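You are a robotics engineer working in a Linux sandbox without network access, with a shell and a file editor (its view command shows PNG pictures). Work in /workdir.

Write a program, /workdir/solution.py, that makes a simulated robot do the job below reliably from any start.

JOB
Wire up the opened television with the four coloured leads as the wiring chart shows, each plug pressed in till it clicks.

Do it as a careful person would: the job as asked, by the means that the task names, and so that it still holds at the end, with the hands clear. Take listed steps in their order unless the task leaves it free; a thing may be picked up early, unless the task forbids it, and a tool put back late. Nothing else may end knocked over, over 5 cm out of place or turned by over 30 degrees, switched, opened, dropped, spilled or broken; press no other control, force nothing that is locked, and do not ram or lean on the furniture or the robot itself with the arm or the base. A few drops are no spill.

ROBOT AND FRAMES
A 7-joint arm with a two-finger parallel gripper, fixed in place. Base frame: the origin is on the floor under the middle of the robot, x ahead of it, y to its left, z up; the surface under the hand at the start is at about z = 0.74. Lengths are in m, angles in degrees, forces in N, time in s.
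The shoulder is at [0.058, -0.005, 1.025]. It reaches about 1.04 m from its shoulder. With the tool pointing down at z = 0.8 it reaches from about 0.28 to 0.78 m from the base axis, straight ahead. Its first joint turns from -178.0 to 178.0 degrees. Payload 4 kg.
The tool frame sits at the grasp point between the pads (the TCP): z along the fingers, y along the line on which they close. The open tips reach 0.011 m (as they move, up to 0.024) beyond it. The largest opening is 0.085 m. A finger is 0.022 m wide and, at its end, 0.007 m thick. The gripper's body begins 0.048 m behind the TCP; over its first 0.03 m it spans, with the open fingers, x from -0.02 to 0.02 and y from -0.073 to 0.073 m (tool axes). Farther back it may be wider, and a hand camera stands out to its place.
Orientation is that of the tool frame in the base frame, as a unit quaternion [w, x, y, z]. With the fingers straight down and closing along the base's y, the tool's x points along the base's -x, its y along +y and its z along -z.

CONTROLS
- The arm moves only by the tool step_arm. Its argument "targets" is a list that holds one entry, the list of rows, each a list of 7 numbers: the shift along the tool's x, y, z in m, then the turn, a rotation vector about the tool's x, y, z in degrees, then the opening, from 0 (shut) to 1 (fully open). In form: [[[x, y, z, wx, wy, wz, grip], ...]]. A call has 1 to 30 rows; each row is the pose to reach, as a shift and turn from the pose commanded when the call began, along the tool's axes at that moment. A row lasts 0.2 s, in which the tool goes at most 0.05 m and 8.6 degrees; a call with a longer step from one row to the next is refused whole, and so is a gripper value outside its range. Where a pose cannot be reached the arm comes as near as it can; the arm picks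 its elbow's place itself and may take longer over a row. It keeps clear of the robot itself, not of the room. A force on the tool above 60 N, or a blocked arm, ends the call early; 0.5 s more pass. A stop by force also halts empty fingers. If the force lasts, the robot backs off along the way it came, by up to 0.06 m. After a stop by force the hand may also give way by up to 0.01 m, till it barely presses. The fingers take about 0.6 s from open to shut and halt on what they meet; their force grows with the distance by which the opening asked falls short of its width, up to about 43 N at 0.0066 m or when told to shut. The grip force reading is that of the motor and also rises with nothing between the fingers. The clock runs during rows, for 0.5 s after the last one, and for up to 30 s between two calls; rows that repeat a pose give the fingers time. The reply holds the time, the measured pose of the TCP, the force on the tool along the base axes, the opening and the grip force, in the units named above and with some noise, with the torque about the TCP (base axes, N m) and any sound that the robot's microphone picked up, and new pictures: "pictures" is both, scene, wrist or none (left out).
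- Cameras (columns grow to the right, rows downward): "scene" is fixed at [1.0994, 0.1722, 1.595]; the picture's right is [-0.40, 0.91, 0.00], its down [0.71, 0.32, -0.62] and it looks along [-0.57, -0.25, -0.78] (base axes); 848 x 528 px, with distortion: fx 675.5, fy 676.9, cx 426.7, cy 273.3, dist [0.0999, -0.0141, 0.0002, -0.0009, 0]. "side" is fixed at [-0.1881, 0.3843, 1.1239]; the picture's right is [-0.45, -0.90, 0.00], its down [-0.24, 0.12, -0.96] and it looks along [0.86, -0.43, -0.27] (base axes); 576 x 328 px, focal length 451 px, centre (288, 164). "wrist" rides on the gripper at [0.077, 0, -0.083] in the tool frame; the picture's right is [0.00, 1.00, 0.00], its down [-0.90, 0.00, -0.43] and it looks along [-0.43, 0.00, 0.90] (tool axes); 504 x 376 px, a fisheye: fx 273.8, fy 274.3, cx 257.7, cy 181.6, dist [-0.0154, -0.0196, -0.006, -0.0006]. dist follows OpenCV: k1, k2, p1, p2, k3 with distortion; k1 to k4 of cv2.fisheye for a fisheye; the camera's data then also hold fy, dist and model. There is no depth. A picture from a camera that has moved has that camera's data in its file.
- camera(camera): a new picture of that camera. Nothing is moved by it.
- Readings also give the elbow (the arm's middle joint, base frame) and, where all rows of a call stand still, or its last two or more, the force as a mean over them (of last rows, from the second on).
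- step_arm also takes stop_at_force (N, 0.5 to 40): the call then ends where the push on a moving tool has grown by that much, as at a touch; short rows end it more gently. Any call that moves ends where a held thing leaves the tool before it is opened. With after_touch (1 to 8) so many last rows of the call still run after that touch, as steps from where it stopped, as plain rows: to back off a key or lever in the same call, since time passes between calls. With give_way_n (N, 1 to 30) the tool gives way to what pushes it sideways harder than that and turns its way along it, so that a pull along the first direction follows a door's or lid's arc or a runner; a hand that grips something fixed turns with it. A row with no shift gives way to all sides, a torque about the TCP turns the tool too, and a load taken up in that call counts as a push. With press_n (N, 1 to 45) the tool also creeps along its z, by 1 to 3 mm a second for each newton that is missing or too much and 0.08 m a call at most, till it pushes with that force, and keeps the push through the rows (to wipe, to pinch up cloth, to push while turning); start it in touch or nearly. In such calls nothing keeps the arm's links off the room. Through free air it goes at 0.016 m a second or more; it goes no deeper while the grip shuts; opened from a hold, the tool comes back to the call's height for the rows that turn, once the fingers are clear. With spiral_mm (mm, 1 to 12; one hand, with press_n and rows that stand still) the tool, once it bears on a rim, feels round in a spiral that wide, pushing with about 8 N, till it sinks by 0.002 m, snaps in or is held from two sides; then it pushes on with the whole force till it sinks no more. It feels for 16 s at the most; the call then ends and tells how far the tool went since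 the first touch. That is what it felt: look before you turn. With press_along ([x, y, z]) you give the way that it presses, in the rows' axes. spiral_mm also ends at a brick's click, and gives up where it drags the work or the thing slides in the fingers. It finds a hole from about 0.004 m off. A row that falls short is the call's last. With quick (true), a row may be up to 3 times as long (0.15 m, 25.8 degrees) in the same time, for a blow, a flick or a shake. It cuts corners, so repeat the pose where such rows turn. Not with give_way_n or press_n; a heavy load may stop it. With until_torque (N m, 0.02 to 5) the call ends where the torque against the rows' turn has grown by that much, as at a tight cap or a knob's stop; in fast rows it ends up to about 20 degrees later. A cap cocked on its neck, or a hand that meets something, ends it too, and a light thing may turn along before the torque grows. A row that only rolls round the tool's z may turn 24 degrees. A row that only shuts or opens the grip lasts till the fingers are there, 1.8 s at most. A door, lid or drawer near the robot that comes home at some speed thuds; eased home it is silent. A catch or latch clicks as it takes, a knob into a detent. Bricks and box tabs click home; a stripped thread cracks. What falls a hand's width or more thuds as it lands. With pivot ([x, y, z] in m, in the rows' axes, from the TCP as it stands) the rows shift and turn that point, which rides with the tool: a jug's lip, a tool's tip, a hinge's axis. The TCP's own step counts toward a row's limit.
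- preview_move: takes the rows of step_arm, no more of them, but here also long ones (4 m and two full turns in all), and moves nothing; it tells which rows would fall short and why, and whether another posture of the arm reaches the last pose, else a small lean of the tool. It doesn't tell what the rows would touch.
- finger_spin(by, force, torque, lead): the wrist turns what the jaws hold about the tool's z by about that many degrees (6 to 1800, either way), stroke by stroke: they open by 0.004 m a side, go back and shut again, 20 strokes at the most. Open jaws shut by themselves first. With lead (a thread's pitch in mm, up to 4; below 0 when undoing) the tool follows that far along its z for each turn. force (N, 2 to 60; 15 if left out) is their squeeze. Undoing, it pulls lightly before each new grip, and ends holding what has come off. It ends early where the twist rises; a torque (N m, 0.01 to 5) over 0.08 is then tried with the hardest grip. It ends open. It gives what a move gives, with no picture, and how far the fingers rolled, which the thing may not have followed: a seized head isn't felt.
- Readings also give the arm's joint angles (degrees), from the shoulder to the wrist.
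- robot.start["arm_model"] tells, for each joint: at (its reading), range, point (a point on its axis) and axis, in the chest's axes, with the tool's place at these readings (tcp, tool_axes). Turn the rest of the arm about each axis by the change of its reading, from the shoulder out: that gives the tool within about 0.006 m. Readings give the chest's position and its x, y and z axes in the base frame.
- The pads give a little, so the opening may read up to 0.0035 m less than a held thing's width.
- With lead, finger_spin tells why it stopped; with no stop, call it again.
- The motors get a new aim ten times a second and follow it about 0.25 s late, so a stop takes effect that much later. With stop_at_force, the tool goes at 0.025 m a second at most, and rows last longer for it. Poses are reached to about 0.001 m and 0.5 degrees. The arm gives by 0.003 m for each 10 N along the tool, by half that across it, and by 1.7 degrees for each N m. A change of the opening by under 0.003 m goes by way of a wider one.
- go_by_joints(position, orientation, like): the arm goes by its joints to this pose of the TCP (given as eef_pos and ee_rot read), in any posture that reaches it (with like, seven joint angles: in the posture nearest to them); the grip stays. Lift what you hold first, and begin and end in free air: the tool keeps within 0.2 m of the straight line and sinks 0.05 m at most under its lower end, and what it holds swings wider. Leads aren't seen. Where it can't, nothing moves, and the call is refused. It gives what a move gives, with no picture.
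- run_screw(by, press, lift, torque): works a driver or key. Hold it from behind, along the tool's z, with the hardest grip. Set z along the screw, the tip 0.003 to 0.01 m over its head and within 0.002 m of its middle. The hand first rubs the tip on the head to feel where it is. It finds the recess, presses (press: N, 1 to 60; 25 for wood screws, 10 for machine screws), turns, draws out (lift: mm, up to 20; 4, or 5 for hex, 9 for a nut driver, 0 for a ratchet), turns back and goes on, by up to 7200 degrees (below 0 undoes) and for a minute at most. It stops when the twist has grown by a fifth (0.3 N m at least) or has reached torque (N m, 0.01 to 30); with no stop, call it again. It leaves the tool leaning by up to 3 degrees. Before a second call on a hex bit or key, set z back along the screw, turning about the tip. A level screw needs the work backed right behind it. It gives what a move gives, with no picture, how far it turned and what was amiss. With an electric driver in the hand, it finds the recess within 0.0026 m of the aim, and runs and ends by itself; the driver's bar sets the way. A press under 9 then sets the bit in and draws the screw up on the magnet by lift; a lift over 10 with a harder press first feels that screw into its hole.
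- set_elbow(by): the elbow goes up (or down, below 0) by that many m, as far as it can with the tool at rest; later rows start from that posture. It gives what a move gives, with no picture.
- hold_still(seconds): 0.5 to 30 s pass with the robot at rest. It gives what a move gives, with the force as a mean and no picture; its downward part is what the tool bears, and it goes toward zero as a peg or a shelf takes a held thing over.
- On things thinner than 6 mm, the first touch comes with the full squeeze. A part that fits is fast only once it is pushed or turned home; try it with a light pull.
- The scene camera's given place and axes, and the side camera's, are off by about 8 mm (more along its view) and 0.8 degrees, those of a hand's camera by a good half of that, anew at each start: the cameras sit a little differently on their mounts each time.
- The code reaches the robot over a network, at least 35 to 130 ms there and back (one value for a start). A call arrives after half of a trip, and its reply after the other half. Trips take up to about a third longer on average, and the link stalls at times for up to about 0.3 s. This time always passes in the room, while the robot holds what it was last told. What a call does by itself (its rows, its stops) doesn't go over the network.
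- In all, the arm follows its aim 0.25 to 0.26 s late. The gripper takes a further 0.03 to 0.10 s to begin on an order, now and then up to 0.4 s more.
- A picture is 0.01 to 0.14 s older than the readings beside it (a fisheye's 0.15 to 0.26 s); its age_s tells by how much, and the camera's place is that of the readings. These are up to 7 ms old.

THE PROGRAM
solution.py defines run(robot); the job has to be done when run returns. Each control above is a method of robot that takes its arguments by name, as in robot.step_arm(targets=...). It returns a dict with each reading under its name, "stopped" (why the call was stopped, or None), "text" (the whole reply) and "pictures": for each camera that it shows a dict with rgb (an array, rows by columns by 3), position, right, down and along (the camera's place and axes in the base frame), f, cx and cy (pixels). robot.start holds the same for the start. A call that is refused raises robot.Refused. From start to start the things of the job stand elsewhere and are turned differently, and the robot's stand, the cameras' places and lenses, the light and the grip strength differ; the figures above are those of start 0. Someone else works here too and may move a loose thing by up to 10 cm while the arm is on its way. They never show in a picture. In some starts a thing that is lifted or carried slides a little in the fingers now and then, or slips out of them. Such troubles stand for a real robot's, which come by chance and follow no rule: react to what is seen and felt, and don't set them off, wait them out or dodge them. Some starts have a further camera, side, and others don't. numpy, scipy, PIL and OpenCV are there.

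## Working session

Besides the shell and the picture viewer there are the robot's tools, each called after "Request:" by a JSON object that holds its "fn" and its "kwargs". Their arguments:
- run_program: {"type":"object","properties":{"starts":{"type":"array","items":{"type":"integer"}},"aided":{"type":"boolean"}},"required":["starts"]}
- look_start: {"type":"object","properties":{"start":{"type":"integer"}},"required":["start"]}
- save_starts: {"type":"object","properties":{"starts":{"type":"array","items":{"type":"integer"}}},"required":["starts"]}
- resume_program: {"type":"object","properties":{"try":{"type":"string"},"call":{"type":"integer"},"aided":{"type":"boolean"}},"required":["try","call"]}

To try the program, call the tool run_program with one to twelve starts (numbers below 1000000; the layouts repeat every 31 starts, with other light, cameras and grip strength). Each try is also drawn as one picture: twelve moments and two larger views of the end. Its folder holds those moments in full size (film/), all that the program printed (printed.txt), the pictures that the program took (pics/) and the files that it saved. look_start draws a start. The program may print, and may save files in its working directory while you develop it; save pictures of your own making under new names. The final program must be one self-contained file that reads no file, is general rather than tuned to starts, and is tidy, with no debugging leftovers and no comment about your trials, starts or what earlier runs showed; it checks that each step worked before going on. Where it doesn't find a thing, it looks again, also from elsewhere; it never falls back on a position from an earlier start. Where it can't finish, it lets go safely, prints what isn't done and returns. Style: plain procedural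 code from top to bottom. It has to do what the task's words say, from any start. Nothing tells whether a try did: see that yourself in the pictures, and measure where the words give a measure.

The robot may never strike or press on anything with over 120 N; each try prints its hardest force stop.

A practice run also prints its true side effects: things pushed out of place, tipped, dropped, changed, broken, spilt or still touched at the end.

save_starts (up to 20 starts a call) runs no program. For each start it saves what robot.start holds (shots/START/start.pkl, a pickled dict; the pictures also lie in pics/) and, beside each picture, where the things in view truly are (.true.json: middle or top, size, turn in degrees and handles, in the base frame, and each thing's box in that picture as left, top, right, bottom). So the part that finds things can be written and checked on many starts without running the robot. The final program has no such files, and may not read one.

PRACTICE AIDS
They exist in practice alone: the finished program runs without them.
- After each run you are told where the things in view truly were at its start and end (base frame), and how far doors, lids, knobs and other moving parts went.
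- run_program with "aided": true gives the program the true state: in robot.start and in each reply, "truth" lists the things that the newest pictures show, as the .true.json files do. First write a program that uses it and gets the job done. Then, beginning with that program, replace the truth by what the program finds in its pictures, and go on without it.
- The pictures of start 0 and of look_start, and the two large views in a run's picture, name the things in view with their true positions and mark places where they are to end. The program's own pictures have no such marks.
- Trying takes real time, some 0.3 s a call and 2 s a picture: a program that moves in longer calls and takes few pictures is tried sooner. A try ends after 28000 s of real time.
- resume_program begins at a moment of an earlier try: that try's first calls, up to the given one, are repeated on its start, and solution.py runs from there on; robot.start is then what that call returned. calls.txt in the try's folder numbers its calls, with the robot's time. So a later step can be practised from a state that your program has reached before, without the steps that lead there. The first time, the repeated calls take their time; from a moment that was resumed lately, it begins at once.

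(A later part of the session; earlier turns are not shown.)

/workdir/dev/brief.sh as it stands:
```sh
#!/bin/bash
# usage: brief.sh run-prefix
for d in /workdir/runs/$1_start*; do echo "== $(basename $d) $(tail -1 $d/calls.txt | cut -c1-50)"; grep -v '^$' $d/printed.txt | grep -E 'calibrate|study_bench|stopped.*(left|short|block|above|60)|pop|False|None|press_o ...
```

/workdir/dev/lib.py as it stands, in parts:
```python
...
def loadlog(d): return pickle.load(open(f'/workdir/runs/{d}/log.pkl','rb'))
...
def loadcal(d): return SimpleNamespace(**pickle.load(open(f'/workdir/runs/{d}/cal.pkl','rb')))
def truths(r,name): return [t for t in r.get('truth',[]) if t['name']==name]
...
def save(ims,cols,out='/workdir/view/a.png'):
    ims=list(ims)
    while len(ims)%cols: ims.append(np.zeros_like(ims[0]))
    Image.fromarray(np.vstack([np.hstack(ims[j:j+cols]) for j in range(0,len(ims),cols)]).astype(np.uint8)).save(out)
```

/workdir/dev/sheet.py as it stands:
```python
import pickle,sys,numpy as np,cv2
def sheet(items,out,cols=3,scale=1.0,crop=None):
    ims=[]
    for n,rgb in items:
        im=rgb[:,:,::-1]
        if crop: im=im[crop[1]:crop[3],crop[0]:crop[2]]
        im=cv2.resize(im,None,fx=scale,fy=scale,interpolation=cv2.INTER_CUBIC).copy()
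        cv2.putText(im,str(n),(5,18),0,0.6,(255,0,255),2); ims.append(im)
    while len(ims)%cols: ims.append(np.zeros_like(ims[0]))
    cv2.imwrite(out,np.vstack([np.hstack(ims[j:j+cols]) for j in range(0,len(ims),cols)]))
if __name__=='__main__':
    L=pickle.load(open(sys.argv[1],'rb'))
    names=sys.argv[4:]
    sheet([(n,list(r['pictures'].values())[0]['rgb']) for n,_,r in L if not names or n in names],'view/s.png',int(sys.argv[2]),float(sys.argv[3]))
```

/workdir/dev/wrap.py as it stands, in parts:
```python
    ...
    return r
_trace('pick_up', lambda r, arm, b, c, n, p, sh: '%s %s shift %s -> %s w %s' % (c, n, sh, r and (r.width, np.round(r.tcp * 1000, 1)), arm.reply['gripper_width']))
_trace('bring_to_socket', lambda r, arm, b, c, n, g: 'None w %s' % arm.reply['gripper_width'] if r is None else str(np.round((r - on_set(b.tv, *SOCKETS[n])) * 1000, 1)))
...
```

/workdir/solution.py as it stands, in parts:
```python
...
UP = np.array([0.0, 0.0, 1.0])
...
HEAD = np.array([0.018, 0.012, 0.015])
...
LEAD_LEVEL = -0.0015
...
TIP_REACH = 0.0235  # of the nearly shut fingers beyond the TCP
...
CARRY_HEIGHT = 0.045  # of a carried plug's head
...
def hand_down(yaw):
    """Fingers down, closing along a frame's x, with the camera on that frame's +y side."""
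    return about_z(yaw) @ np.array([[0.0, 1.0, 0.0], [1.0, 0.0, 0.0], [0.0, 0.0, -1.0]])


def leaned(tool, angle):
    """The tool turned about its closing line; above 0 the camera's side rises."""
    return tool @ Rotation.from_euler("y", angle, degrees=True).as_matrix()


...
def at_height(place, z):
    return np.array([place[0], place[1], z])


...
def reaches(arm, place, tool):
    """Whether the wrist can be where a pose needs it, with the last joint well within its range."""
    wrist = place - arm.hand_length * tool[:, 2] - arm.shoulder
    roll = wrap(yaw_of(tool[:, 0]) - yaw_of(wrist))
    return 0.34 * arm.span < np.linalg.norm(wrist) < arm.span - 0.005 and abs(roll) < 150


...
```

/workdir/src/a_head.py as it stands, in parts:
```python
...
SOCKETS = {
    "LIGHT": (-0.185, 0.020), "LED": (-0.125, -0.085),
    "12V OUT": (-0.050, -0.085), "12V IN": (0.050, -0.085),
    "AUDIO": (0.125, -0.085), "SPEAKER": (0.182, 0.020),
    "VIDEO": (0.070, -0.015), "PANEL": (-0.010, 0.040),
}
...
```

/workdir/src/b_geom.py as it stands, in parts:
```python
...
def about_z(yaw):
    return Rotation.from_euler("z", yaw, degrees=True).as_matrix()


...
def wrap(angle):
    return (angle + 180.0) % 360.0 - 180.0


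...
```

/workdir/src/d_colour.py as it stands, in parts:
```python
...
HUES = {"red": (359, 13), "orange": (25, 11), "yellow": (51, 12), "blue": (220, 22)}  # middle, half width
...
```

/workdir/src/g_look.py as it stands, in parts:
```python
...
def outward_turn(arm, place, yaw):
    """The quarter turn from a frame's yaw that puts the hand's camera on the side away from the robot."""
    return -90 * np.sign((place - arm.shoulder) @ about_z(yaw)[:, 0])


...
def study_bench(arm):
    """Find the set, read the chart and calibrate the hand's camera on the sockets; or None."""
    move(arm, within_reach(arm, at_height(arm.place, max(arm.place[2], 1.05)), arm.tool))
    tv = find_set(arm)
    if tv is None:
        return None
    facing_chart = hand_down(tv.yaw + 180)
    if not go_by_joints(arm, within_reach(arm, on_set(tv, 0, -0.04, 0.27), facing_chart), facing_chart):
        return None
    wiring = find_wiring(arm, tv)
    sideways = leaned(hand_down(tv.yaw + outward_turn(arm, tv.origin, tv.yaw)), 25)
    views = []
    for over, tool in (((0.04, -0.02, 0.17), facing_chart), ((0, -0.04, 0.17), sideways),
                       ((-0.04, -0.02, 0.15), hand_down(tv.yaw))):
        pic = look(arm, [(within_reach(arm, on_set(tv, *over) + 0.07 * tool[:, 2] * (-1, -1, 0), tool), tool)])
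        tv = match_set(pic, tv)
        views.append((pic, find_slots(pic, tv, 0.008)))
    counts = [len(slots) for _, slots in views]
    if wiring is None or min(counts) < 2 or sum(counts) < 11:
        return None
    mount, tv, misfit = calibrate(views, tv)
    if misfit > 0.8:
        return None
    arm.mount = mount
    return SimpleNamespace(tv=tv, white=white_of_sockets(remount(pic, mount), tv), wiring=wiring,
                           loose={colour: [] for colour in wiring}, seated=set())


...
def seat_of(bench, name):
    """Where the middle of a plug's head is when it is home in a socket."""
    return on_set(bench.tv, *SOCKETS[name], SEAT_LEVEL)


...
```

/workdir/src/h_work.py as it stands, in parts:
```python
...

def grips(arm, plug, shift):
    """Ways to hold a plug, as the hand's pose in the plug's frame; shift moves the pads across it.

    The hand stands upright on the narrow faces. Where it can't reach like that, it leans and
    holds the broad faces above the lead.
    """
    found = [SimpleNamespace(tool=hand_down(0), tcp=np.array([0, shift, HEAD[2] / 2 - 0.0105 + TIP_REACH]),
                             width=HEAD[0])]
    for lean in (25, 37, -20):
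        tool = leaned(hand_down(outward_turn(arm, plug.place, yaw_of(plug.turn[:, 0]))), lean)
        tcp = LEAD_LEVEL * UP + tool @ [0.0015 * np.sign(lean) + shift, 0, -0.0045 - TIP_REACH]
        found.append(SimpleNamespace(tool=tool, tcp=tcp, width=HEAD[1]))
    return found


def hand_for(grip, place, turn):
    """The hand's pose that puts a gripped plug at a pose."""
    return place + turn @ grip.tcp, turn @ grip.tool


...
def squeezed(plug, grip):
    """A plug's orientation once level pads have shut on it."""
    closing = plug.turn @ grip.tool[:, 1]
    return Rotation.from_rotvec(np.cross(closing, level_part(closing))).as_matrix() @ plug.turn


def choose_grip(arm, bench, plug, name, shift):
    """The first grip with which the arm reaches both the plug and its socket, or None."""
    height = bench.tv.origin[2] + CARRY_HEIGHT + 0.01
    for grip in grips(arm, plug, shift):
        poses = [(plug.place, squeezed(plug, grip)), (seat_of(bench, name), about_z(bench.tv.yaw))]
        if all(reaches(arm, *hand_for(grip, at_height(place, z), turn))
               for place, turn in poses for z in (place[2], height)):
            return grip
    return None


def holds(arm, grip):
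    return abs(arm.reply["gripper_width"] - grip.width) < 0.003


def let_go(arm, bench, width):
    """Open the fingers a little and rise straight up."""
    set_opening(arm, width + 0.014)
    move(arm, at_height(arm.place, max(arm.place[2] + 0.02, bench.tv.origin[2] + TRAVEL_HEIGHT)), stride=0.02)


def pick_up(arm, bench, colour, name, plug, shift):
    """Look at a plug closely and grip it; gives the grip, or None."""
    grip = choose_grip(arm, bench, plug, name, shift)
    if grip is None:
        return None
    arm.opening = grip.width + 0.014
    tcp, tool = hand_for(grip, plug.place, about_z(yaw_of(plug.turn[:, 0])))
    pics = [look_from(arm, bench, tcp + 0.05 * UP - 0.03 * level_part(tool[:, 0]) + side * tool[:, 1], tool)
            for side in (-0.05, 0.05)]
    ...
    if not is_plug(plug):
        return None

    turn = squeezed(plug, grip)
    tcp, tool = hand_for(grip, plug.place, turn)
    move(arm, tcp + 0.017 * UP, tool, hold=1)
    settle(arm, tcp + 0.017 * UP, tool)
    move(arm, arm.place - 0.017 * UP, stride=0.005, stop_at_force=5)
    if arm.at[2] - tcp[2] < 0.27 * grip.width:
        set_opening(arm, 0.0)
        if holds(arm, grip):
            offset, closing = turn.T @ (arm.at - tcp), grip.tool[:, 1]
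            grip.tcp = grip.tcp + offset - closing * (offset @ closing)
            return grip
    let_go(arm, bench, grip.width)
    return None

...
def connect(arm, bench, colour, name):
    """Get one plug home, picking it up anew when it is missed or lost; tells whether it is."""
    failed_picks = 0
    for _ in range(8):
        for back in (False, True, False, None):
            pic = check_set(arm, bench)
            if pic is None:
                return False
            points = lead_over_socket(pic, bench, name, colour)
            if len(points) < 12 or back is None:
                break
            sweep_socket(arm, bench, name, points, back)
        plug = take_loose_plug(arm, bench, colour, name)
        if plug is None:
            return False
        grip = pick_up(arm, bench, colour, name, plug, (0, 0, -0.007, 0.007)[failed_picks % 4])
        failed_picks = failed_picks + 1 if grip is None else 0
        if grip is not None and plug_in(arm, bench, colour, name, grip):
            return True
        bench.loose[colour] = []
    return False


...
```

View /workdir/runs/010_start16/film.png

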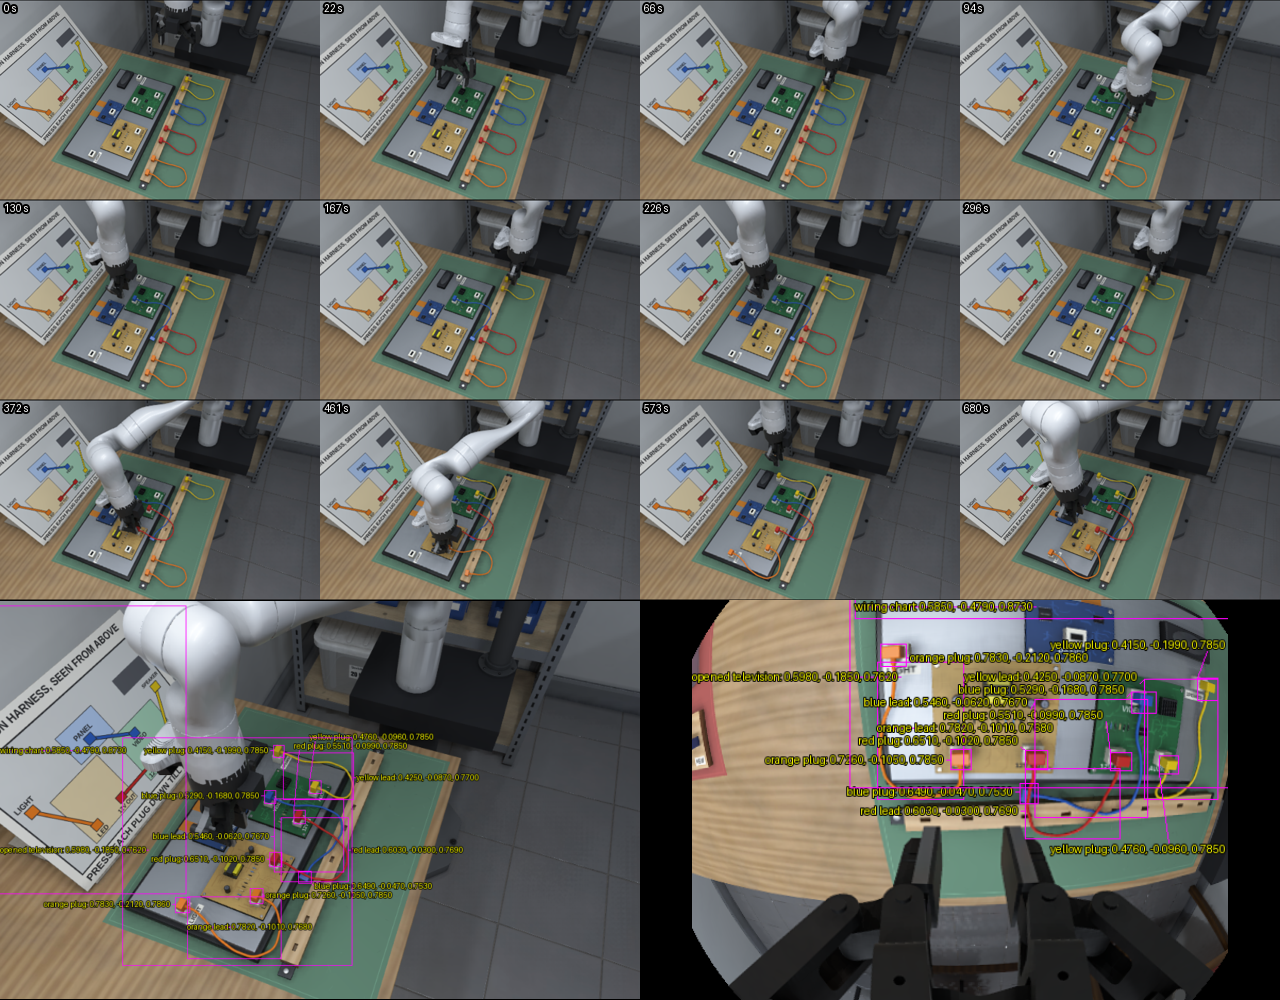

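```bash
cd /workdir && cat > dev/t20.py <<'EOF'
exec(open('/workdir/dev/lib.py').read())
L=loadlog('010_start16'); C=loadcal('010_start16')
R=about_z(C.tv.yaw)
for i,(n,k,r) in enumerate(L[:45]):
    T=truths(r,'blue plug')
    print(i,n,np.round(R.T@(np.array(r['eef_pos'])-C.tv.origin)*1000) if 'eef_pos' in r else '',r.get('wrist_force'),[(np.round(R.T@(np.array(t['centre'])-C.tv.origin)*1000).tolist(),round(wrap(t['yaw']-C.tv.yaw)),t['tilt']) for t in T])
ims=[L[i][2]['pictures']['wrist']['rgb'] for i in range(16,40) if 'wrist' in (L[i][2].get('pictures') or {})]
print(len(ims))
save([ims[j] for j in (0,1,2,-3,-2,-1)],3)
EOF
python3 dev/t20.py
```

```text
0 start [ 145. -145.  261.] [-0.4, -0.4, 0.1] [([81.0, -167.0, -24.0], 3, 0), ([134.0, -164.0, -24.0], 3, 0)]
1 step_arm [ 145. -145.  269.] [1.1, -0.2, -0.1] [([81.0, -167.0, -24.0], 3, 0), ([134.0, -164.0, -24.0], 3, 0)]
2 camera  None [([81.0, -167.0, -24.0], 3, 0), ([134.0, -164.0, -24.0], 3, 0)]
3 camera  None [([81.0, -167.0, -24.0], 3, 0), ([134.0, -164.0, -24.0], 3, 0)]
4 go_by_joints [  1. -43. 270.] [-1.0, -0.9, -0.1] [([81.0, -167.0, -24.0], 3, 0), ([134.0, -164.0, -24.0], 3, 0)]
5 step_arm [ -1.  38. 209.] [-1.2, 0.3, 0.3] [([81.0, -167.0, -24.0], 3, 0), ([134.0, -164.0, -24.0], 3, 0)]
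6 step_arm [ 40. -22. 168.] [1.5, 0.3, -0.1] [([81.0, -167.0, -24.0], 3, 0), ([134.0, -164.0, -24.0], 3, 0)]
7 step_arm [ 29. -39. 169.] [0.4, -0.8, 0.1] [([81.0, -167.0, -24.0], 3, 0), ([134.0, -164.0, -24.0], 3, 0)]
8 step_arm [-42. -19. 149.] [-0.3, -0.3, 0.8] [([81.0, -167.0, -24.0], 3, 0), ([134.0, -164.0, -24.0], 3, 0)]
9 step_arm [-145. -214.  129.] [-0.6, 1.1, -0.8] [([81.0, -167.0, -24.0], 3, 0), ([134.0, -164.0, -24.0], 3, 0)]
10 step_arm [ -60. -216.  130.] [-0.8, 0.9, 0.1] [([81.0, -167.0, -24.0], 3, 0), ([134.0, -164.0, -24.0], 3, 0)]
11 step_arm [  50. -216.  129.] [-1.1, -0.2, 0.4] [([81.0, -167.0, -24.0], 3, 0), ([134.0, -164.0, -24.0], 3, 0)]
12 step_arm [ 159. -217.  129.] [0.0, 0.0, 0.0] [([81.0, -167.0, -24.0], 3, 0), ([134.0, -164.0, -24.0], 3, 0)]
13 step_arm [  0. -19. 150.] [0.5, -0.4, 0.8] [([81.0, -167.0, -24.0], 3, 0), ([134.0, -164.0, -24.0], 3, 0)]
14 step_arm [  85. -196.   70.] [-0.3, -0.5, -0.4] [([81.0, -167.0, -24.0], 3, 0), ([134.0, -164.0, -24.0], 3, 0)]
15 step_arm [ 185. -194.   69.] [0.2, -0.4, 0.0] [([81.0, -167.0, -24.0], 3, 0), ([134.0, -164.0, -24.0], 3, 0)]
16 step_arm [ 133. -163.   27.] [0.2, 0.1, 0.2] [([81.0, -167.0, -24.0], 3, 0), ([134.0, -164.0, -24.0], 3, 0)]
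17 step_arm [ 133. -163.   19.] [-0.4, 0.0, -0.4] [([81.0, -167.0, -24.0], 3, 0), ([134.0, -164.0, -24.0], 3, 0)]
18 step_arm [ 133. -163.   20.] [0.2, -0.1, -0.1] [([81.0, -167.0, -24.0], 3, 0), ([134.0, -164.0, -24.0], 3, 0)]
19 step_arm [ 134. -165.   20.] [0.0, -0.2, 0.0] [([81.0, -167.0, -24.0], 3, 0), ([134.0, -164.0, -24.0], 3, 0)]
20 step_arm [ 135. -164.    3.] [0.2, -0.3, -0.4] [([81.0, -167.0, -24.0], 3, 0), ([134.0, -164.0, -24.0], 3, 0)]
21 step_arm [ 134. -165.    4.] [0.1, 0.9, 0.0] [([81.0, -167.0, -24.0], 3, 0), ([134.0, -164.0, -23.0], -1, 0)]
22 step_arm [ 71. -39.  67.] [0.3, 0.4, 0.0] [([-46.0, -141.0, -29.0], 85, 25), ([71.0, -37.0, 40.0], -1, 2)]
23 step_arm [ 71. -15.  44.] [-0.1, -0.2, 0.4] [([-45.0, -140.0, -29.0], 86, 22), ([71.0, -13.0, 16.0], -1, 2)]
24 step_arm [ 70. -15.  42.] [-0.3, 0.1, 0.0] [([-45.0, -140.0, -29.0], 86, 22), ([70.0, -14.0, 15.0], -1, 2)]
25 step_arm [ 70. -15.  29.] [-2.5, 3.0, 17.8] [([-45.0, -140.0, -29.0], 86, 20), ([70.0, -14.0, 3.0], 0, 1)]
26 step_arm [ 70. -15.  29.] [1.1, -1.0, 0.6] [([-45.0, -140.0, -29.0], 86, 20), ([70.0, -14.0, 3.0], 0, 1)]
27 step_arm [ 70. -16.  29.] [0.1, 0.5, -0.6] [([-45.0, -140.0, -29.0], 86, 20), ([70.0, -14.0, 3.0], 0, 1)]
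28 step_arm [ 70. -16.  70.] [0.9, 0.5, 0.7] [([-45.0, -140.0, -29.0], 86, 20), ([70.0, -14.0, 3.0], 0, 1)]
29 step_arm [ -0. -20. 149.] [-0.6, 0.0, -0.3] [([-45.0, -140.0, -29.0], 86, 20), ([70.0, -14.0, 3.0], 0, 1)]
30 step_arm [  33. -199.   69.] [0.5, 0.0, 0.2] [([-45.0, -140.0, -29.0], 86, 20), ([70.0, -14.0, 3.0], 0, 1)]
31 step_arm [ 133. -197.   69.] [-0.1, 0.1, 0.2] [([-45.0, -140.0, -29.0], 86, 20), ([70.0, -14.0, 3.0], 0, 1)]
32 step_arm [ -0. -21. 149.] [-0.7, -0.3, 0.8] [([-45.0, -140.0, -29.0], 86, 20), ([70.0, -14.0, 3.0], 0, 1)]
33 step_arm [ 159. -217.  130.] [-0.9, 1.0, -0.6] [([-45.0, -140.0, -29.0], 86, 20), ([70.0, -14.0, 3.0], 0, 1)]
34 step_arm [  49. -218.  128.] [0.3, 0.4, 0.3] [([-45.0, -140.0, -29.0], 86, 20), ([70.0, -14.0, 3.0], 0, 1)]
35 step_arm [ -60. -218.  129.] [0.2, -0.3, -1.2] [([-45.0, -140.0, -29.0], 86, 20), ([70.0, -14.0, 3.0], 0, 1)]
36 step_arm [-146. -215.  129.] [0.4, 0.2, -0.5] [([-45.0, -140.0, -29.0], 86, 20), ([70.0, -14.0, 3.0], 0, 1)]
37 step_arm [ -21. -194.   69.] [-0.2, -1.1, -0.4] [([-45.0, -140.0, -29.0], 86, 20), ([70.0, -14.0, 3.0], 0, 1)]
38 step_arm [-11. -94.  69.] [0.5, 0.0, -0.6] [([-45.0, -140.0, -29.0], 86, 20), ([70.0, -14.0, 3.0], 0, 1)]
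39 step_arm [ -53. -140.   21.] [0.2, 0.2, -0.2] [([-45.0, -140.0, -29.0], 86, 20), ([70.0, -14.0, 3.0], 0, 1)]
40 step_arm [ -53. -140.   13.] [0.2, 0.1, -1.0] [([-45.0, -140.0, -29.0], 86, 20), ([70.0, -14.0, 3.0], 0, 1)]
41 step_arm [ -53. -140.    7.] [0.9, -0.3, 1.3] [([-45.0, -140.0, -29.0], 86, 20), ([70.0, -14.0, 3.0], 0, 1)]
42 step_arm [ -53. -140.    7.] [0.5, 0.5, 0.0] [([-45.0, -140.0, -29.0], 86, 20), ([70.0, -14.0, 3.0], 0, 1)]
43 step_arm [ -53. -140.   70.] [0.2, -0.3, -0.4] [([-45.0, -140.0, -29.0], 86, 20), ([70.0, -14.0, 3.0], 0, 1)]
44 step_arm [ -0. -20. 150.] [-0.3, 0.6, 0.0] [([-45.0, -140.0, -29.0], 86, 20), ([70.0, -14.0, 3.0], 0, 1)]
13
```

View /workdir/view/a.png

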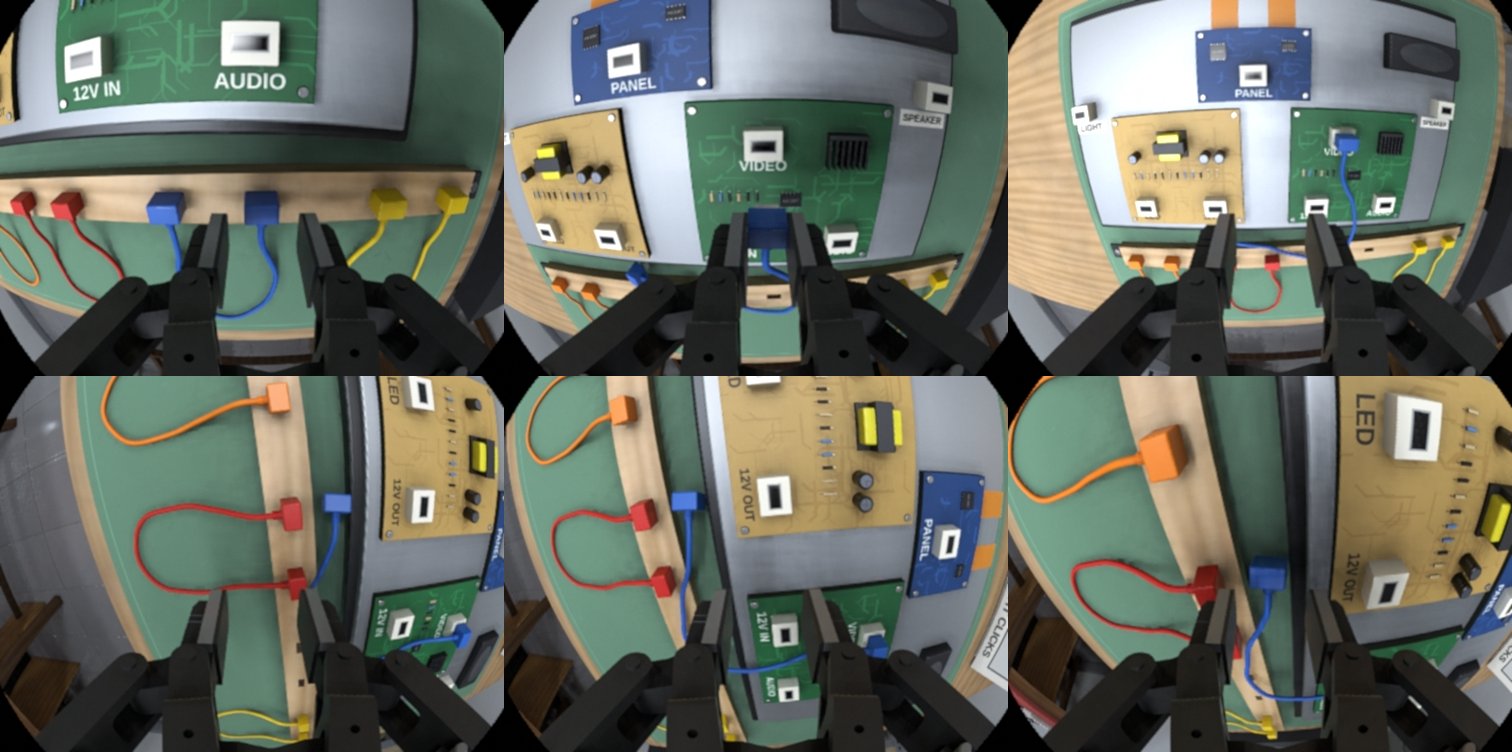

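```bash
cd /workdir && cat > dev/t21.py <<'EOF'
exec(open('/workdir/dev/lib.py').read())
import os
rows=[]
for d in sorted(os.listdir('runs')):
    if not d[:3] in sys.argv[1:] or not os.path.exists(f'runs/{d}/cal.pkl'): continue
    try: L=loadlog(d); C=loadcal(d)
    except Exception as e: continue
    R=about_z(C.tv.yaw); loc=lambda t: R.T@(np.array(t['centre'])-C.tv.origin)*1000
    for c in HUES:
        first=None
        for n,k,r in L:
            T=truths(r,c+' plug')
            if len(T)<2: continue
            if first is None: first=[loc(t) for t in T]; yaw=wrap(T[0]['yaw']-C.tv.yaw)
            P=[loc(t) for t in T]
            s=[i for i in (0,1) if 2<P[i][2]<6 and min(np.hypot(P[i][0]-x*1000,P[i][1]-y*1000) for x,y in SOCKETS.values())<6]
            if s:
                a,b=P[s[0]],P[1-s[0]]
                j=int(np.argmin([np.linalg.norm(b-f) for f in first]))
                side=np.sign(first[1-j][0]-first[j][0])
                rows.append((c,(a[0]-first[j][0])*side,a[1]-first[j][1],yaw*side,T[1-s[0]]['tilt'],b[2]-first[j][2],np.linalg.norm((b-first[j])[:2]),d)); break
for r in sorted(rows): print('%-6s out %4.0f ahead %4.0f yaw %3.0f | tilt %2d lift %3.0f moved %3.0f %s'%r)
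EOF
python3 dev/t21.py 005 006 008 009 010
```

```text
blue   out  -11 ahead  153 yaw   3 | tilt 20 lift  -5 moved 129 010_start16
blue   out   16 ahead  181 yaw   1 | tilt  6 lift   2 moved   1 009_start8
blue   out   25 ahead  188 yaw   3 | tilt  6 lift   2 moved   1 009_start10
blue   out   28 ahead  198 yaw  -1 | tilt 15 lift   3 moved   2 010_start21
blue   out   32 ahead  204 yaw   2 | tilt  8 lift   2 moved   1 010_start20
blue   out   33 ahead  184 yaw   1 | tilt  6 lift   2 moved   1 010_start13
blue   out   48 ahead  187 yaw  -1 | tilt  6 lift   2 moved   1 009_start14
blue   out   55 ahead  171 yaw   4 | tilt  7 lift   2 moved   1 010_start18
blue   out   64 ahead  177 yaw   6 | tilt  8 lift   2 moved   1 009_start6
blue   out   85 ahead  156 yaw  -5 | tilt  7 lift   2 moved   1 010_start17
blue   out   90 ahead  160 yaw  -1 | tilt  9 lift   2 moved   1 008_start19
blue   out   93 ahead  173 yaw  -7 | tilt  5 lift   2 moved   1 009_start9
blue   out   94 ahead  167 yaw  -8 | tilt  6 lift   2 moved   1 009_start11
orange out   44 ahead   92 yaw   3 | tilt 10 lift   2 moved   1 010_start16
orange out   71 ahead  118 yaw   1 | tilt  8 lift   2 moved   1 009_start8
orange out   80 ahead  133 yaw   3 | tilt  9 lift   2 moved   1 009_start10
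orange out   83 ahead  124 yaw  -1 | tilt  8 lift   2 moved   1 010_start21
orange out   88 ahead  140 yaw   2 | tilt  8 lift   2 moved   1 010_start20
orange out   89 ahead  116 yaw   1 | tilt  8 lift   2 moved   2 010_start13
orange out  103 ahead  112 yaw  -1 | tilt  6 lift   2 moved   1 009_start14
orange out  108 ahead  121 yaw   4 | tilt  8 lift   2 moved   1 010_start18
orange out  119 ahead  131 yaw   6 | tilt  6 lift   2 moved   0 009_start6
orange out  140 ahead   64 yaw  -5 | tilt  6 lift   2 moved   0 010_start17
orange out  146 ahead   84 yaw  -1 | tilt  6 lift   2 moved   0 008_start19
orange out  146 ahead   75 yaw  -7 | tilt  6 lift   2 moved   1 009_start9
orange out  147 ahead   62 yaw  -8 | tilt  6 lift   2 moved   1 009_start11
red    out   94 ahead   88 yaw   3 | tilt 13 lift   3 moved   1 010_start16
red    out  121 ahead  115 yaw   1 | tilt  8 lift   2 moved   1 009_start8
red    out  129 ahead  125 yaw   3 | tilt  6 lift   2 moved   1 009_start10
red    out  133 ahead  127 yaw  -1 | tilt  7 lift   2 moved   1 010_start21
red    out  137 ahead  137 yaw   2 | tilt  7 lift   2 moved   1 010_start20
red    out  139 ahead  116 yaw   1 | tilt  5 lift   2 moved   1 010_start13
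red    out  154 ahead  116 yaw  -1 | tilt  6 lift   2 moved   1 009_start14
red    out  159 ahead  111 yaw   4 | tilt  3 lift   2 moved   0 010_start18
red    out  170 ahead  119 yaw   6 | tilt  5 lift   2 moved   1 009_start6
red    out  189 ahead   75 yaw  -5 | tilt  4 lift   2 moved   1 010_start17
red    out  196 ahead   88 yaw  -1 | tilt  5 lift   2 moved   0 008_start19
red    out  197 ahead   89 yaw  -7 | tilt  4 lift   2 moved   1 009_start9
red    out  199 ahead   79 yaw  -8 | tilt  5 lift   2 moved   0 009_start11
yellow out   26 ahead  120 yaw   8 | tilt  7 lift   2 moved   0 009_start11
yellow out   27 ahead  124 yaw   7 | tilt  9 lift   2 moved   1 009_start9
yellow out   32 ahead   92 yaw   1 | tilt  8 lift   2 moved   1 008_start19
yellow out   36 ahead  101 yaw   5 | tilt  7 lift   2 moved   1 010_start17
yellow out   56 ahead   88 yaw  -6 | tilt  7 lift   2 moved   1 009_start6
yellow out   68 ahead   86 yaw  -4 | tilt  4 lift   1 moved   1 010_start18
yellow out   74 ahead  122 yaw   1 | tilt  8 lift   2 moved   1 009_start14
yellow out   88 ahead  112 yaw  -1 | tilt  7 lift   2 moved   0 010_start13
yellow out   91 ahead  128 yaw  -2 | tilt  6 lift   2 moved   0 010_start20
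yellow out   95 ahead  130 yaw   1 | tilt  6 lift   2 moved   0 010_start21
yellow out   97 ahead  109 yaw  -3 | tilt  5 lift   2 moved   1 009_start10
yellow out  106 ahead  107 yaw  -1 | tilt  7 lift   2 moved   1 009_start8
yellow out  133 ahead   75 yaw  -3 | tilt  3 lift   2 moved   0 010_start16
```

```bash
cd /workdir && python3 - <<'EOF'
p='src/h_work.py'; s=open(p).read()
old=s[s.index('def grips('):s.index('def hand_for')]
new='''def grips(outward, shift):
    """Ways to hold a plug, the best first, as the hand's pose in the plug's frame.

    The pads take the narrow faces or, a quarter turn on and above the lead, the broad ones.
    A lean helps the arm to reach; shift moves the pads across the plug.
    """
    found = []
    for quarter, lean in ((0, 0), (outward, 0), (outward, 25), (outward, 37), (outward, -20), (0, 25), (0, -20)):
        tool = leaned(hand_down(quarter), lean)
        over_lead = (0.0035 if quarter else -0.0015) + (0.001 if quarter else 0.004) * (lean != 0)
        tcp = LEAD_LEVEL * UP + tool @ [0.0015 * np.sign(lean) + shift, 0, -over_lead - TIP_REACH]
        found.append(SimpleNamespace(tool=tool, tcp=tcp, width=HEAD[1 if quarter else 0],
                                     spare_depth=0.002 if quarter else 0.005))
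    return found


'''
s=s.replace(old,new)
old=s[s.index('def choose_grip('):s.index('def holds')]
new='''def choose_grip(arm, bench, plug, name):
    """A grip with which the arm reaches both the plug and its socket, or None.

    After each miss it takes the other pair of faces, and in turn moves the pads to either side.
    """
    height, seat = bench.tv.origin[2] + CARRY_HEIGHT + 0.01, seat_of(bench, name)
    usable = []
    for grip in grips(outward_turn(arm, seat, bench.tv.yaw), (0, -0.007, 0.007)[bench.misses // 2 % 3]):
        poses = [(plug.place, squeezed(plug, grip)), (seat, about_z(bench.tv.yaw))]
        if all(reaches(arm, *hand_for(grip, at_height(place, z), turn))
               for place, turn in poses for z in (place[2], height)):
            usable.append(grip)
    others = [grip for grip in usable if bench.misses % 2 and grip.width != usable[0].width]
    return next(iter(others + usable), None)


'''
s=s.replace(old,new)
s=s.replace("def pick_up(arm, bench, colour, name, plug, shift):","def pick_up(arm, bench, colour, name, plug):")
s=s.replace("choose_grip(arm, bench, plug, name, shift)","choose_grip(arm, bench, plug, name)")
s=s.replace("< 0.27 * grip.width:","< grip.spare_depth:")
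s=s.replace("""            return grip
    let_go(arm, bench, grip.width)
    return None""","""            bench.misses = 0
            return grip
    let_go(arm, bench, grip.width)
    bench.misses += 1
    return None""")
s=s.replace("""    failed_picks = 0
    for _ in range(8):""","""    bench.misses = 0
    for _ in range(10):""")
s=s.replace("""        grip = pick_up(arm, bench, colour, name, plug, (0, 0, -0.007, 0.007)[failed_picks % 4])
        failed_picks = failed_picks + 1 if grip is None else 0
""","""        grip = pick_up(arm, bench, colour, name, plug)
""")
open(p,'w').write(s)
p='src/g_look.py'; s=open(p).read()
s=s.replace("loose={colour: [] for colour in wiring}, seated=set())","loose={colour: [] for colour in wiring}, seated=set(), misses=0)")
open(p,'w').write(s)
p='dev/wrap.py'; s=open(p).read()
s=s.replace("lambda r, arm, b, c, n, p, sh: '%s %s shift %s -> %s w %s' % (c, n, sh, r and (r.width, np.round(r.tcp * 1000, 1))","lambda r, arm, b, c, n, p: '%s %s misses %s -> %s w %s' % (c, n, b.misses, r and (float(r.width), np.round(r.tcp * 1000, 1).tolist())")
open(p,'w').write(s)
EOF
cat src/*.py dev/wrap.py > solution.py && python3 -c "import ast;ast.parse(open('solution.py').read())" && echo ok; ls shots | head -40 | tr '\n' ' '; ls shots/16 shots/16/pics
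```

```text
ok
0 1 10 11 12 13 14 15 16 17 18 19 2 20 21 22 23 24 25 26 27 28 29 3 30 4 5 6 7 8 9 shots/16:
pics
start.pkl

shots/16/pics:
000_scene.json
000_scene.png
000_scene.true.json
000_side.json
000_side.png
000_side.true.json
000_wrist.json
000_wrist.png
000_wrist.true.json
```

Request:
{"fn": "run_program", "kwargs": {"starts": [16,22,24,26], "aided": true}}

```text
start 16: the program ran to its end; ended at 302 s after 133 calls; force stops 0; side effects: none; picture: runs/011_start16/film.png
truly, at the start (base frame, m): orange lead middle [0.747, 0.057, 0.747]; orange plug middle [0.774, -0.015, 0.758], turned 180.0 degrees; orange plug middle [0.721, -0.015, 0.758], turned -180.0 degrees; red lead middle [0.623, 0.057, 0.747]; red plug middle [0.649, -0.015, 0.758], turned 180.0 degrees; red plug middle [0.596, -0.015, 0.758], turned -180.0 degrees; blue lead middle [0.498, 0.057, 0.747]; blue plug middle [0.524, -0.015, 0.758], turned 180.0 degrees; blue plug middle [0.471, -0.015, 0.758], turned -180.0 degrees; yellow lead middle [0.372, 0.057, 0.747]; yellow plug middle [0.399, -0.015, 0.758], turned 180.0 degrees; yellow plug middle [0.346, -0.015, 0.758], turned -180.0 degrees; opened television middle [0.598, -0.185, 0.762], turned 178.0 degrees
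truly, at the end (base frame, m): orange lead middle [0.782, -0.101, 0.768]; orange plug middle [0.782, -0.212, 0.785], turned 178.0 degrees; orange plug middle [0.726, -0.105, 0.785], turned 176.0 degrees; red lead middle [0.603, -0.031, 0.766]; red plug middle [0.651, -0.102, 0.785], turned 178.0 degrees; red plug middle [0.551, -0.099, 0.785], turned 177.0 degrees; blue lead middle [0.577, -0.127, 0.774]; blue plug middle [0.607, -0.226, 0.785], turned 176.0 degrees; blue plug middle [0.529, -0.168, 0.785], turned 177.0 degrees; yellow lead middle [0.425, -0.087, 0.771]; yellow plug middle [0.476, -0.096, 0.785], turned 178.0 degrees; yellow plug middle [0.415, -0.199, 0.785], turned 178.0 degrees; opened television middle [0.598, -0.185, 0.762], turned 178.0 degrees; wiring chart middle [0.585, -0.479, 0.873], turned 175.0 degrees

start 22: the program ran to its end; ended at 306 s after 143 calls; force stops 0; side effects: none; picture: runs/011_start22/film.png
truly, at the start (base frame, m): orange lead middle [0.747, 0.107, 0.747]; orange plug middle [0.774, 0.035, 0.758], turned 180.0 degrees; orange plug middle [0.722, 0.035, 0.758], turned -180.0 degrees; red lead middle [0.623, 0.107, 0.747]; red plug middle [0.649, 0.035, 0.758], turned 180.0 degrees; red plug middle [0.597, 0.035, 0.758], turned -180.0 degrees; blue lead middle [0.498, 0.107, 0.747]; blue plug middle [0.524, 0.035, 0.758], turned 180.0 degrees; blue plug middle [0.472, 0.035, 0.758], turned -180.0 degrees; yellow lead middle [0.372, 0.107, 0.747]; yellow plug middle [0.399, 0.035, 0.758], turned 180.0 degrees; yellow plug middle [0.347, 0.035, 0.758], turned -180.0 degrees
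truly, at the end (base frame, m): orange lead middle [0.693, -0.051, 0.768]; orange plug middle [0.699, -0.162, 0.785], turned -180.0 degrees; orange plug middle [0.639, -0.057, 0.785], turned -180.0 degrees; red lead middle [0.51, 0.012, 0.768]; red plug middle [0.564, -0.057, 0.785], turned -180.0 degrees; red plug middle [0.464, -0.057, 0.785], turned 179.0 degrees; blue lead middle [0.491, -0.085, 0.774]; blue plug middle [0.524, -0.182, 0.785], turned 180.0 degrees; blue plug middle [0.444, -0.127, 0.785], turned -180.0 degrees; yellow lead middle [0.336, -0.051, 0.77]; yellow plug middle [0.389, -0.058, 0.785], turned -179.0 degrees; yellow plug middle [0.332, -0.163, 0.785], turned -179.0 degrees; opened television middle [0.514, -0.142, 0.762], turned -180.0 degrees; wiring chart middle [0.638, -0.447, 0.873], turned -175.0 degrees

start 24: the program ran to its end; ended at 329 s after 141 calls; force stops 0; side effects: none; picture: runs/011_start24/film.png
truly, at the start (base frame, m): orange lead middle [0.747, 0.157, 0.747]; orange plug middle [0.774, 0.085, 0.758], turned 180.0 degrees; orange plug middle [0.722, 0.085, 0.758], turned -180.0 degrees; red lead middle [0.623, 0.157, 0.747]; red plug middle [0.649, 0.085, 0.758], turned 180.0 degrees; red plug middle [0.597, 0.085, 0.758], turned -180.0 degrees; blue lead middle [0.498, 0.157, 0.747]; blue plug middle [0.524, 0.085, 0.758], turned 180.0 degrees; blue plug middle [0.472, 0.085, 0.758], turned -180.0 degrees; yellow lead middle [0.372, 0.157, 0.747]; yellow plug middle [0.399, 0.085, 0.758], turned 180.0 degrees; yellow plug middle [0.347, 0.085, 0.758], turned -180.0 degrees; opened television middle [0.518, -0.111, 0.762], turned -178.0 degrees
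truly, at the end (base frame, m): orange lead middle [0.693, -0.014, 0.768]; orange plug middle [0.703, -0.126, 0.785], turned -175.0 degrees; orange plug middle [0.64, -0.022, 0.785], turned -179.0 degrees; red lead middle [0.509, 0.043, 0.767]; red plug middle [0.565, -0.025, 0.785], turned -179.0 degrees; red plug middle [0.465, -0.027, 0.785], turned -179.0 degrees; blue lead middle [0.492, -0.055, 0.774]; blue plug middle [0.529, -0.151, 0.785], turned -180.0 degrees; blue plug middle [0.448, -0.099, 0.785], turned -178.0 degrees; yellow lead middle [0.339, -0.024, 0.77]; yellow plug middle [0.39, -0.03, 0.785], turned -178.0 degrees; yellow plug middle [0.337, -0.137, 0.785], turned -178.0 degrees; opened television middle [0.518, -0.111, 0.762], turned -178.0 degrees; wiring chart middle [0.599, -0.415, 0.873], turned 180.0 degrees

start 26: the program ran to its end; ended at 490 s after 196 calls; force stops 0; side effects: none; picture: runs/011_start26/film.png
truly, at the start (base frame, m): orange lead middle [0.747, -0.043, 0.747]; orange plug middle [0.774, -0.115, 0.758], turned 180.0 degrees; orange plug middle [0.721, -0.115, 0.758], turned -180.0 degrees; red lead middle [0.623, -0.043, 0.747]; red plug middle [0.649, -0.115, 0.758], turned 180.0 degrees; red plug middle [0.596, -0.115, 0.758], turned -180.0 degrees; blue lead middle [0.498, -0.043, 0.747]; blue plug middle [0.524, -0.115, 0.758], turned 180.0 degrees; blue plug middle [0.471, -0.115, 0.758], turned -180.0 degrees; yellow lead middle [0.372, -0.043, 0.747]; yellow plug middle [0.399, -0.115, 0.758], turned 180.0 degrees; yellow plug middle [0.346, -0.115, 0.758], turned -180.0 degrees; opened television middle [0.521, -0.322, 0.762], turned -178.0 degrees; wiring chart middle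 [0.636, -0.581, 0.873], turned 178.0 degrees
truly, at the end (base frame, m): orange lead middle [0.696, -0.224, 0.768]; orange plug middle [0.707, -0.335, 0.785], turned -178.0 degrees; orange plug middle [0.643, -0.232, 0.785], turned -179.0 degrees; red lead middle [0.511, -0.168, 0.768]; red plug middle [0.568, -0.235, 0.785], turned -179.0 degrees; red plug middle [0.468, -0.238, 0.785], turned -179.0 degrees; blue lead middle [0.494, -0.266, 0.774]; blue plug middle [0.533, -0.361, 0.785], turned -179.0 degrees; blue plug middle [0.451, -0.309, 0.785], turned -179.0 degrees; yellow lead middle [0.343, -0.234, 0.77]; yellow plug middle [0.393, -0.241, 0.785], turned -178.0 degrees; yellow plug middle [0.34, -0.348, 0.784], turned -178.0 degrees; opened television middle [0.521, -0.322, 0.762], turned -178.0 degrees; wiring chart middle [0.636, -0.581, 0.873], turned 178.0 degrees
```

```bash
cd /workdir && dev/brief.sh 011 | grep -v 'calibrate\|study_bench'; python3 dev/t21.py 011; grep -v '^$' runs/011_start26/printed.txt | cut -c1-150 | grep -E 'heard|stopped|proud|plug_in'
```

```text
== 011_start16 133 302.0 s step_arm
== 011_start22 143 305.5 s step_arm
== 011_start24 141 329.0 s step_arm
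== 011_start26 196 489.9 s step_arm
#130 t293 pick_up orange LIGHT misses 0 -> None w 0.0259
#137 t316 pick_up orange LIGHT misses 0 -> None w 0.0259
#144 t339 pick_up orange LIGHT misses 0 -> None w 0.0259
#151 t363 pick_up orange LIGHT misses 0 -> None w 0.0259
#158 t386 pick_up orange LIGHT misses 0 -> None w 0.0259
#165 t409 pick_up orange LIGHT misses 0 -> None w 0.0259
#195 t486 press_on_head True
blue   out  -11 ahead  153 yaw   3 | tilt  7 lift   2 moved   1 011_start16
blue   out   80 ahead  192 yaw  -2 | tilt 10 lift   3 moved   1 011_start26
blue   out   81 ahead  182 yaw  -2 | tilt  7 lift   2 moved   1 011_start24
blue   out   82 ahead  161 yaw  -1 | tilt  8 lift   2 moved   1 011_start22
orange out   44 ahead   92 yaw   3 | tilt 11 lift   3 moved   1 011_start16
orange out  134 ahead  113 yaw  -2 | tilt  8 lift   2 moved   1 011_start26
orange out  136 ahead   90 yaw  -1 | tilt  8 lift   2 moved   1 011_start22
orange out  137 ahead  104 yaw  -2 | tilt  8 lift   2 moved   1 011_start24
red    out   94 ahead   88 yaw   3 | tilt  8 lift   2 moved   1 011_start16
red    out  185 ahead  118 yaw  -2 | tilt  6 lift   3 moved   0 011_start26
red    out  186 ahead   91 yaw  -1 | tilt  3 lift   2 moved   0 011_start22
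red    out  187 ahead  107 yaw  -2 | tilt  4 lift   2 moved   0 011_start24
yellow out   40 ahead  116 yaw   2 | tilt  9 lift   2 moved   2 011_start24
yellow out   41 ahead   94 yaw   1 | tilt  9 lift   2 moved   2 011_start22
yellow out   43 ahead  127 yaw   2 | tilt  5 lift   1 moved   0 011_start26
yellow out  134 ahead   75 yaw  -3 | tilt  5 lift   2 moved   0 011_start16
      #26 ['heard: snap'] F [-2.5, 3.2, 17.5]
#29 t95 plug_in blue VIDEO True err [ 0.6 -0.5 -0.6] yaw 1 tilt 0/1
      #43 ['heard: snap'] F [-1.8, 0.9, 12.2]
#46 t126 plug_in blue PANEL True err [ 1.1  0.1 -0.6] yaw -1 tilt 0/2
      #57 ['heard: snap'] F [-2.0, 2.3, 15.2]
#60 t155 plug_in red 12V IN True err [-0.3 -0.1 -0.6] yaw 1 tilt 0/1
      #73 ['heard: snap'] F [-4.1, 4.5, 14.5]
#76 t185 plug_in red 12V OUT True err [-0.2 -0.  -0.6] yaw 1 tilt 0/1
      #90 ['heard: snap', 'stopped in row 14: the force on the tool changed by as much '] F [2.4, 1.4, 1.2]
#93 t216 plug_in yellow AUDIO True err [-0.3 -0.8 -0.6] yaw -0 tilt 0/0
      #107 ['stopped in row 11: the force on the tool changed by as much '] F [-0.6, 0.7, 1.8]
      #109 ['heard: snap', 'stopped in row 3: it sank and bears again, or is held from t'] F [0.8, -1.4, 0.1]
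#112 t254 plug_in yellow SPEAKER True err [ 0.6 -0.2 -1.6] yaw -0 tilt 0/8
      #124 ['heard: snap'] F [-1.2, 1.0, 10.6]
#127 t284 plug_in orange LED True err [-0.2  0.7 -0.6] yaw 1 tilt 0/1
      #182 ['heard: snap'] F [-6.3, 4.3, 14.7]
#185 t456 plug_in orange LIGHT True err [ 0.7  0.9 -0.6] yaw -0 tilt 0/2
#190 t470 fit_plug red n4 s1.09 c0.55 l0.57 err [-0.1 -0.1 -0.7] yaw -3 tilt 1/0 proud -0.1
#190 t470 fit_plug red n4 s1.03 c0.51 l0.57 err [-0.1  0.2 -0.3] yaw 1 tilt 2/0 proud 0.3
#190 t470 fit_plug orange n4 s0.93 c0.49 l0.40 err [-0.2  1.  -0.6] yaw -0 tilt 1/0 proud -0.0
#190 t470 fit_plug orange n2 s0.91 c0.44 l0.64 err [ 1.8  1.6 -0.2] yaw -2 tilt 5/2 proud 0.5
#190 t470 fit_plug yellow n3 s1.06 c0.54 l0.58 err [-0.3 -0.   0.3] yaw 0 tilt 2/0 proud 0.9
#190 t470 fit_plug yellow n2 s1.04 c0.56 l0.64 err [ 0.9 -0.6  1. ] yaw -0 tilt 5/6 proud 2.6
#195 t486 fit_plug blue n4 s0.76 c0.24 l0.30 err [ 1.6  0.5 -0.6] yaw 1 tilt 8/1 proud 0.1
#195 t486 fit_plug blue n3 s1.03 c0.48 l0.57 err [ 1.3 -0.2 -0.3] yaw 1 tilt 6/0 proud 0.4
```

```bash
cd /workdir && grep -v '^$' runs/011_start26/printed.txt | cut -c1-150 | sed -n '/plug_in orange LED/,/plug_in orange LIGHT/p'; grep -v '^$' runs/011_start26/printed.txt | cut -c1-600 | grep -m1 search_plugs
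cat > dev/t20.py <<'EOF'
exec(open('/workdir/dev/lib.py').read())
L=loadlog('011_start26'); C=loadcal('011_start26')
ims=[L[i][2]['pictures']['wrist']['rgb'] for i in (129,130,136,137,171,172) if 'wrist' in (L[i][2].get('pictures') or {})]
print(len(ims))
save(ims,3)
EOF
python3 dev/t20.py
```

```text
#127 t284 plug_in orange LED True err [-0.2  0.7 -0.6] yaw 1 tilt 0/1
#130 t293 fit_plug orange n2 s0.67 c0.16 l0.47 err [0.4 0.4 0.9] yaw 3 tilt 4/8
#130 t293 pick_up orange LIGHT misses 0 -> None w 0.0259
#135 t307 search_plugs {'orange': [((0.87), (0.37), (0.49), [-0.26, -0.198, -0.015])]}
#137 t316 fit_plug orange n2 s0.66 c0.16 l0.45 err [ 0.4  0.2 -0.2] yaw 3 tilt 11/8
#137 t316 pick_up orange LIGHT misses 0 -> None w 0.0259
#142 t330 search_plugs {'orange': [((0.77), (0.29), (0.46), [-0.256, -0.196, -0.012])]}
#144 t339 fit_plug orange n2 s0.65 c0.15 l0.48 err [0.2 0.1 0.8] yaw 2 tilt 0/8
#144 t339 pick_up orange LIGHT misses 0 -> None w 0.0259
#149 t353 search_plugs {'orange': [((0.87), (0.37), (0.49), [-0.26, -0.198, -0.015])]}
#151 t363 fit_plug orange n2 s0.68 c0.17 l0.48 err [0.3 0.2 0.2] yaw 3 tilt 10/8
#151 t363 pick_up orange LIGHT misses 0 -> None w 0.0259
#156 t376 search_plugs {'orange': [((0.84), (0.37), (0.33), [-0.258, -0.197, -0.014])]}
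#158 t386 fit_plug orange n2 s0.64 c0.11 l0.49 err [0.2 0.1 0.4] yaw 4 tilt 9/8
#158 t386 pick_up orange LIGHT misses 0 -> None w 0.0259
#163 t400 search_plugs {'orange': [((0.87), (0.37), (0.49), [-0.26, -0.198, -0.015])]}
#165 t409 fit_plug orange n2 s0.68 c0.17 l0.49 err [ 0.8  0.3 -0.5] yaw 5 tilt 9/8
#165 t409 pick_up orange LIGHT misses 0 -> None w 0.0259
#170 t423 search_plugs {'orange': [((0.87), (0.37), (0.49), [-0.26, -0.198, -0.015])]}
#172 t432 fit_plug orange n2 s0.69 c0.18 l0.49 err [ 0.7  0.3 -0.2] yaw 3 tilt 10/8
#173 t435 fit_plug orange n3 s0.70 c0.20 l0.48 err [ 0.4  0.3 -0.1] yaw 2 tilt 8/8
#177 t440 pick_up orange LIGHT misses 0 -> (0.012, [8.5, -0.0, 25.2]) w 0.012
#178 t444 fit_held_plug c0.59 shift [-0.4 -0.  -0.1] tilt [-0. -2.] | nominal err [0.2 0.3 0.3] yaw -0 tilt 0/3 | fit err [-0.1  0.3  0.3] yaw -0 tilt
#178 t444 bring_to_socket [0.2 0.1 0. ]
      #182 ['heard: snap'] F [-6.3, 4.3, 14.7]
#185 t456 plug_in orange LIGHT True err [ 0.7  0.9 -0.6] yaw -0 tilt 0/2
#12 t45 search_plugs {'red': [((1.04), (0.47), (0.51), [-0.134, -0.202, -0.019]), ((0.97), (0.44), (0.59), [-0.082, -0.204, -0.017])], 'orange': [((0.83), (0.31), (0.49), [-0.208, -0.199, -0.02]), ((0.79), (0.29), (0.38), [-0.256, -0.196, -0.016])], 'yellow': [((0.99), (0.58), (0.55), [0.168, -0.212, -0.017]), ((0.96), (0.53), (0.58), [0.116, -0.21, -0.017])], 'blue': [((0.91), (0.38), (0.56), [0.043, -0.208, -0.017]), ((0.9), (0.35), (0.57), [-0.009, -0.206, -0.017])]}
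6
```

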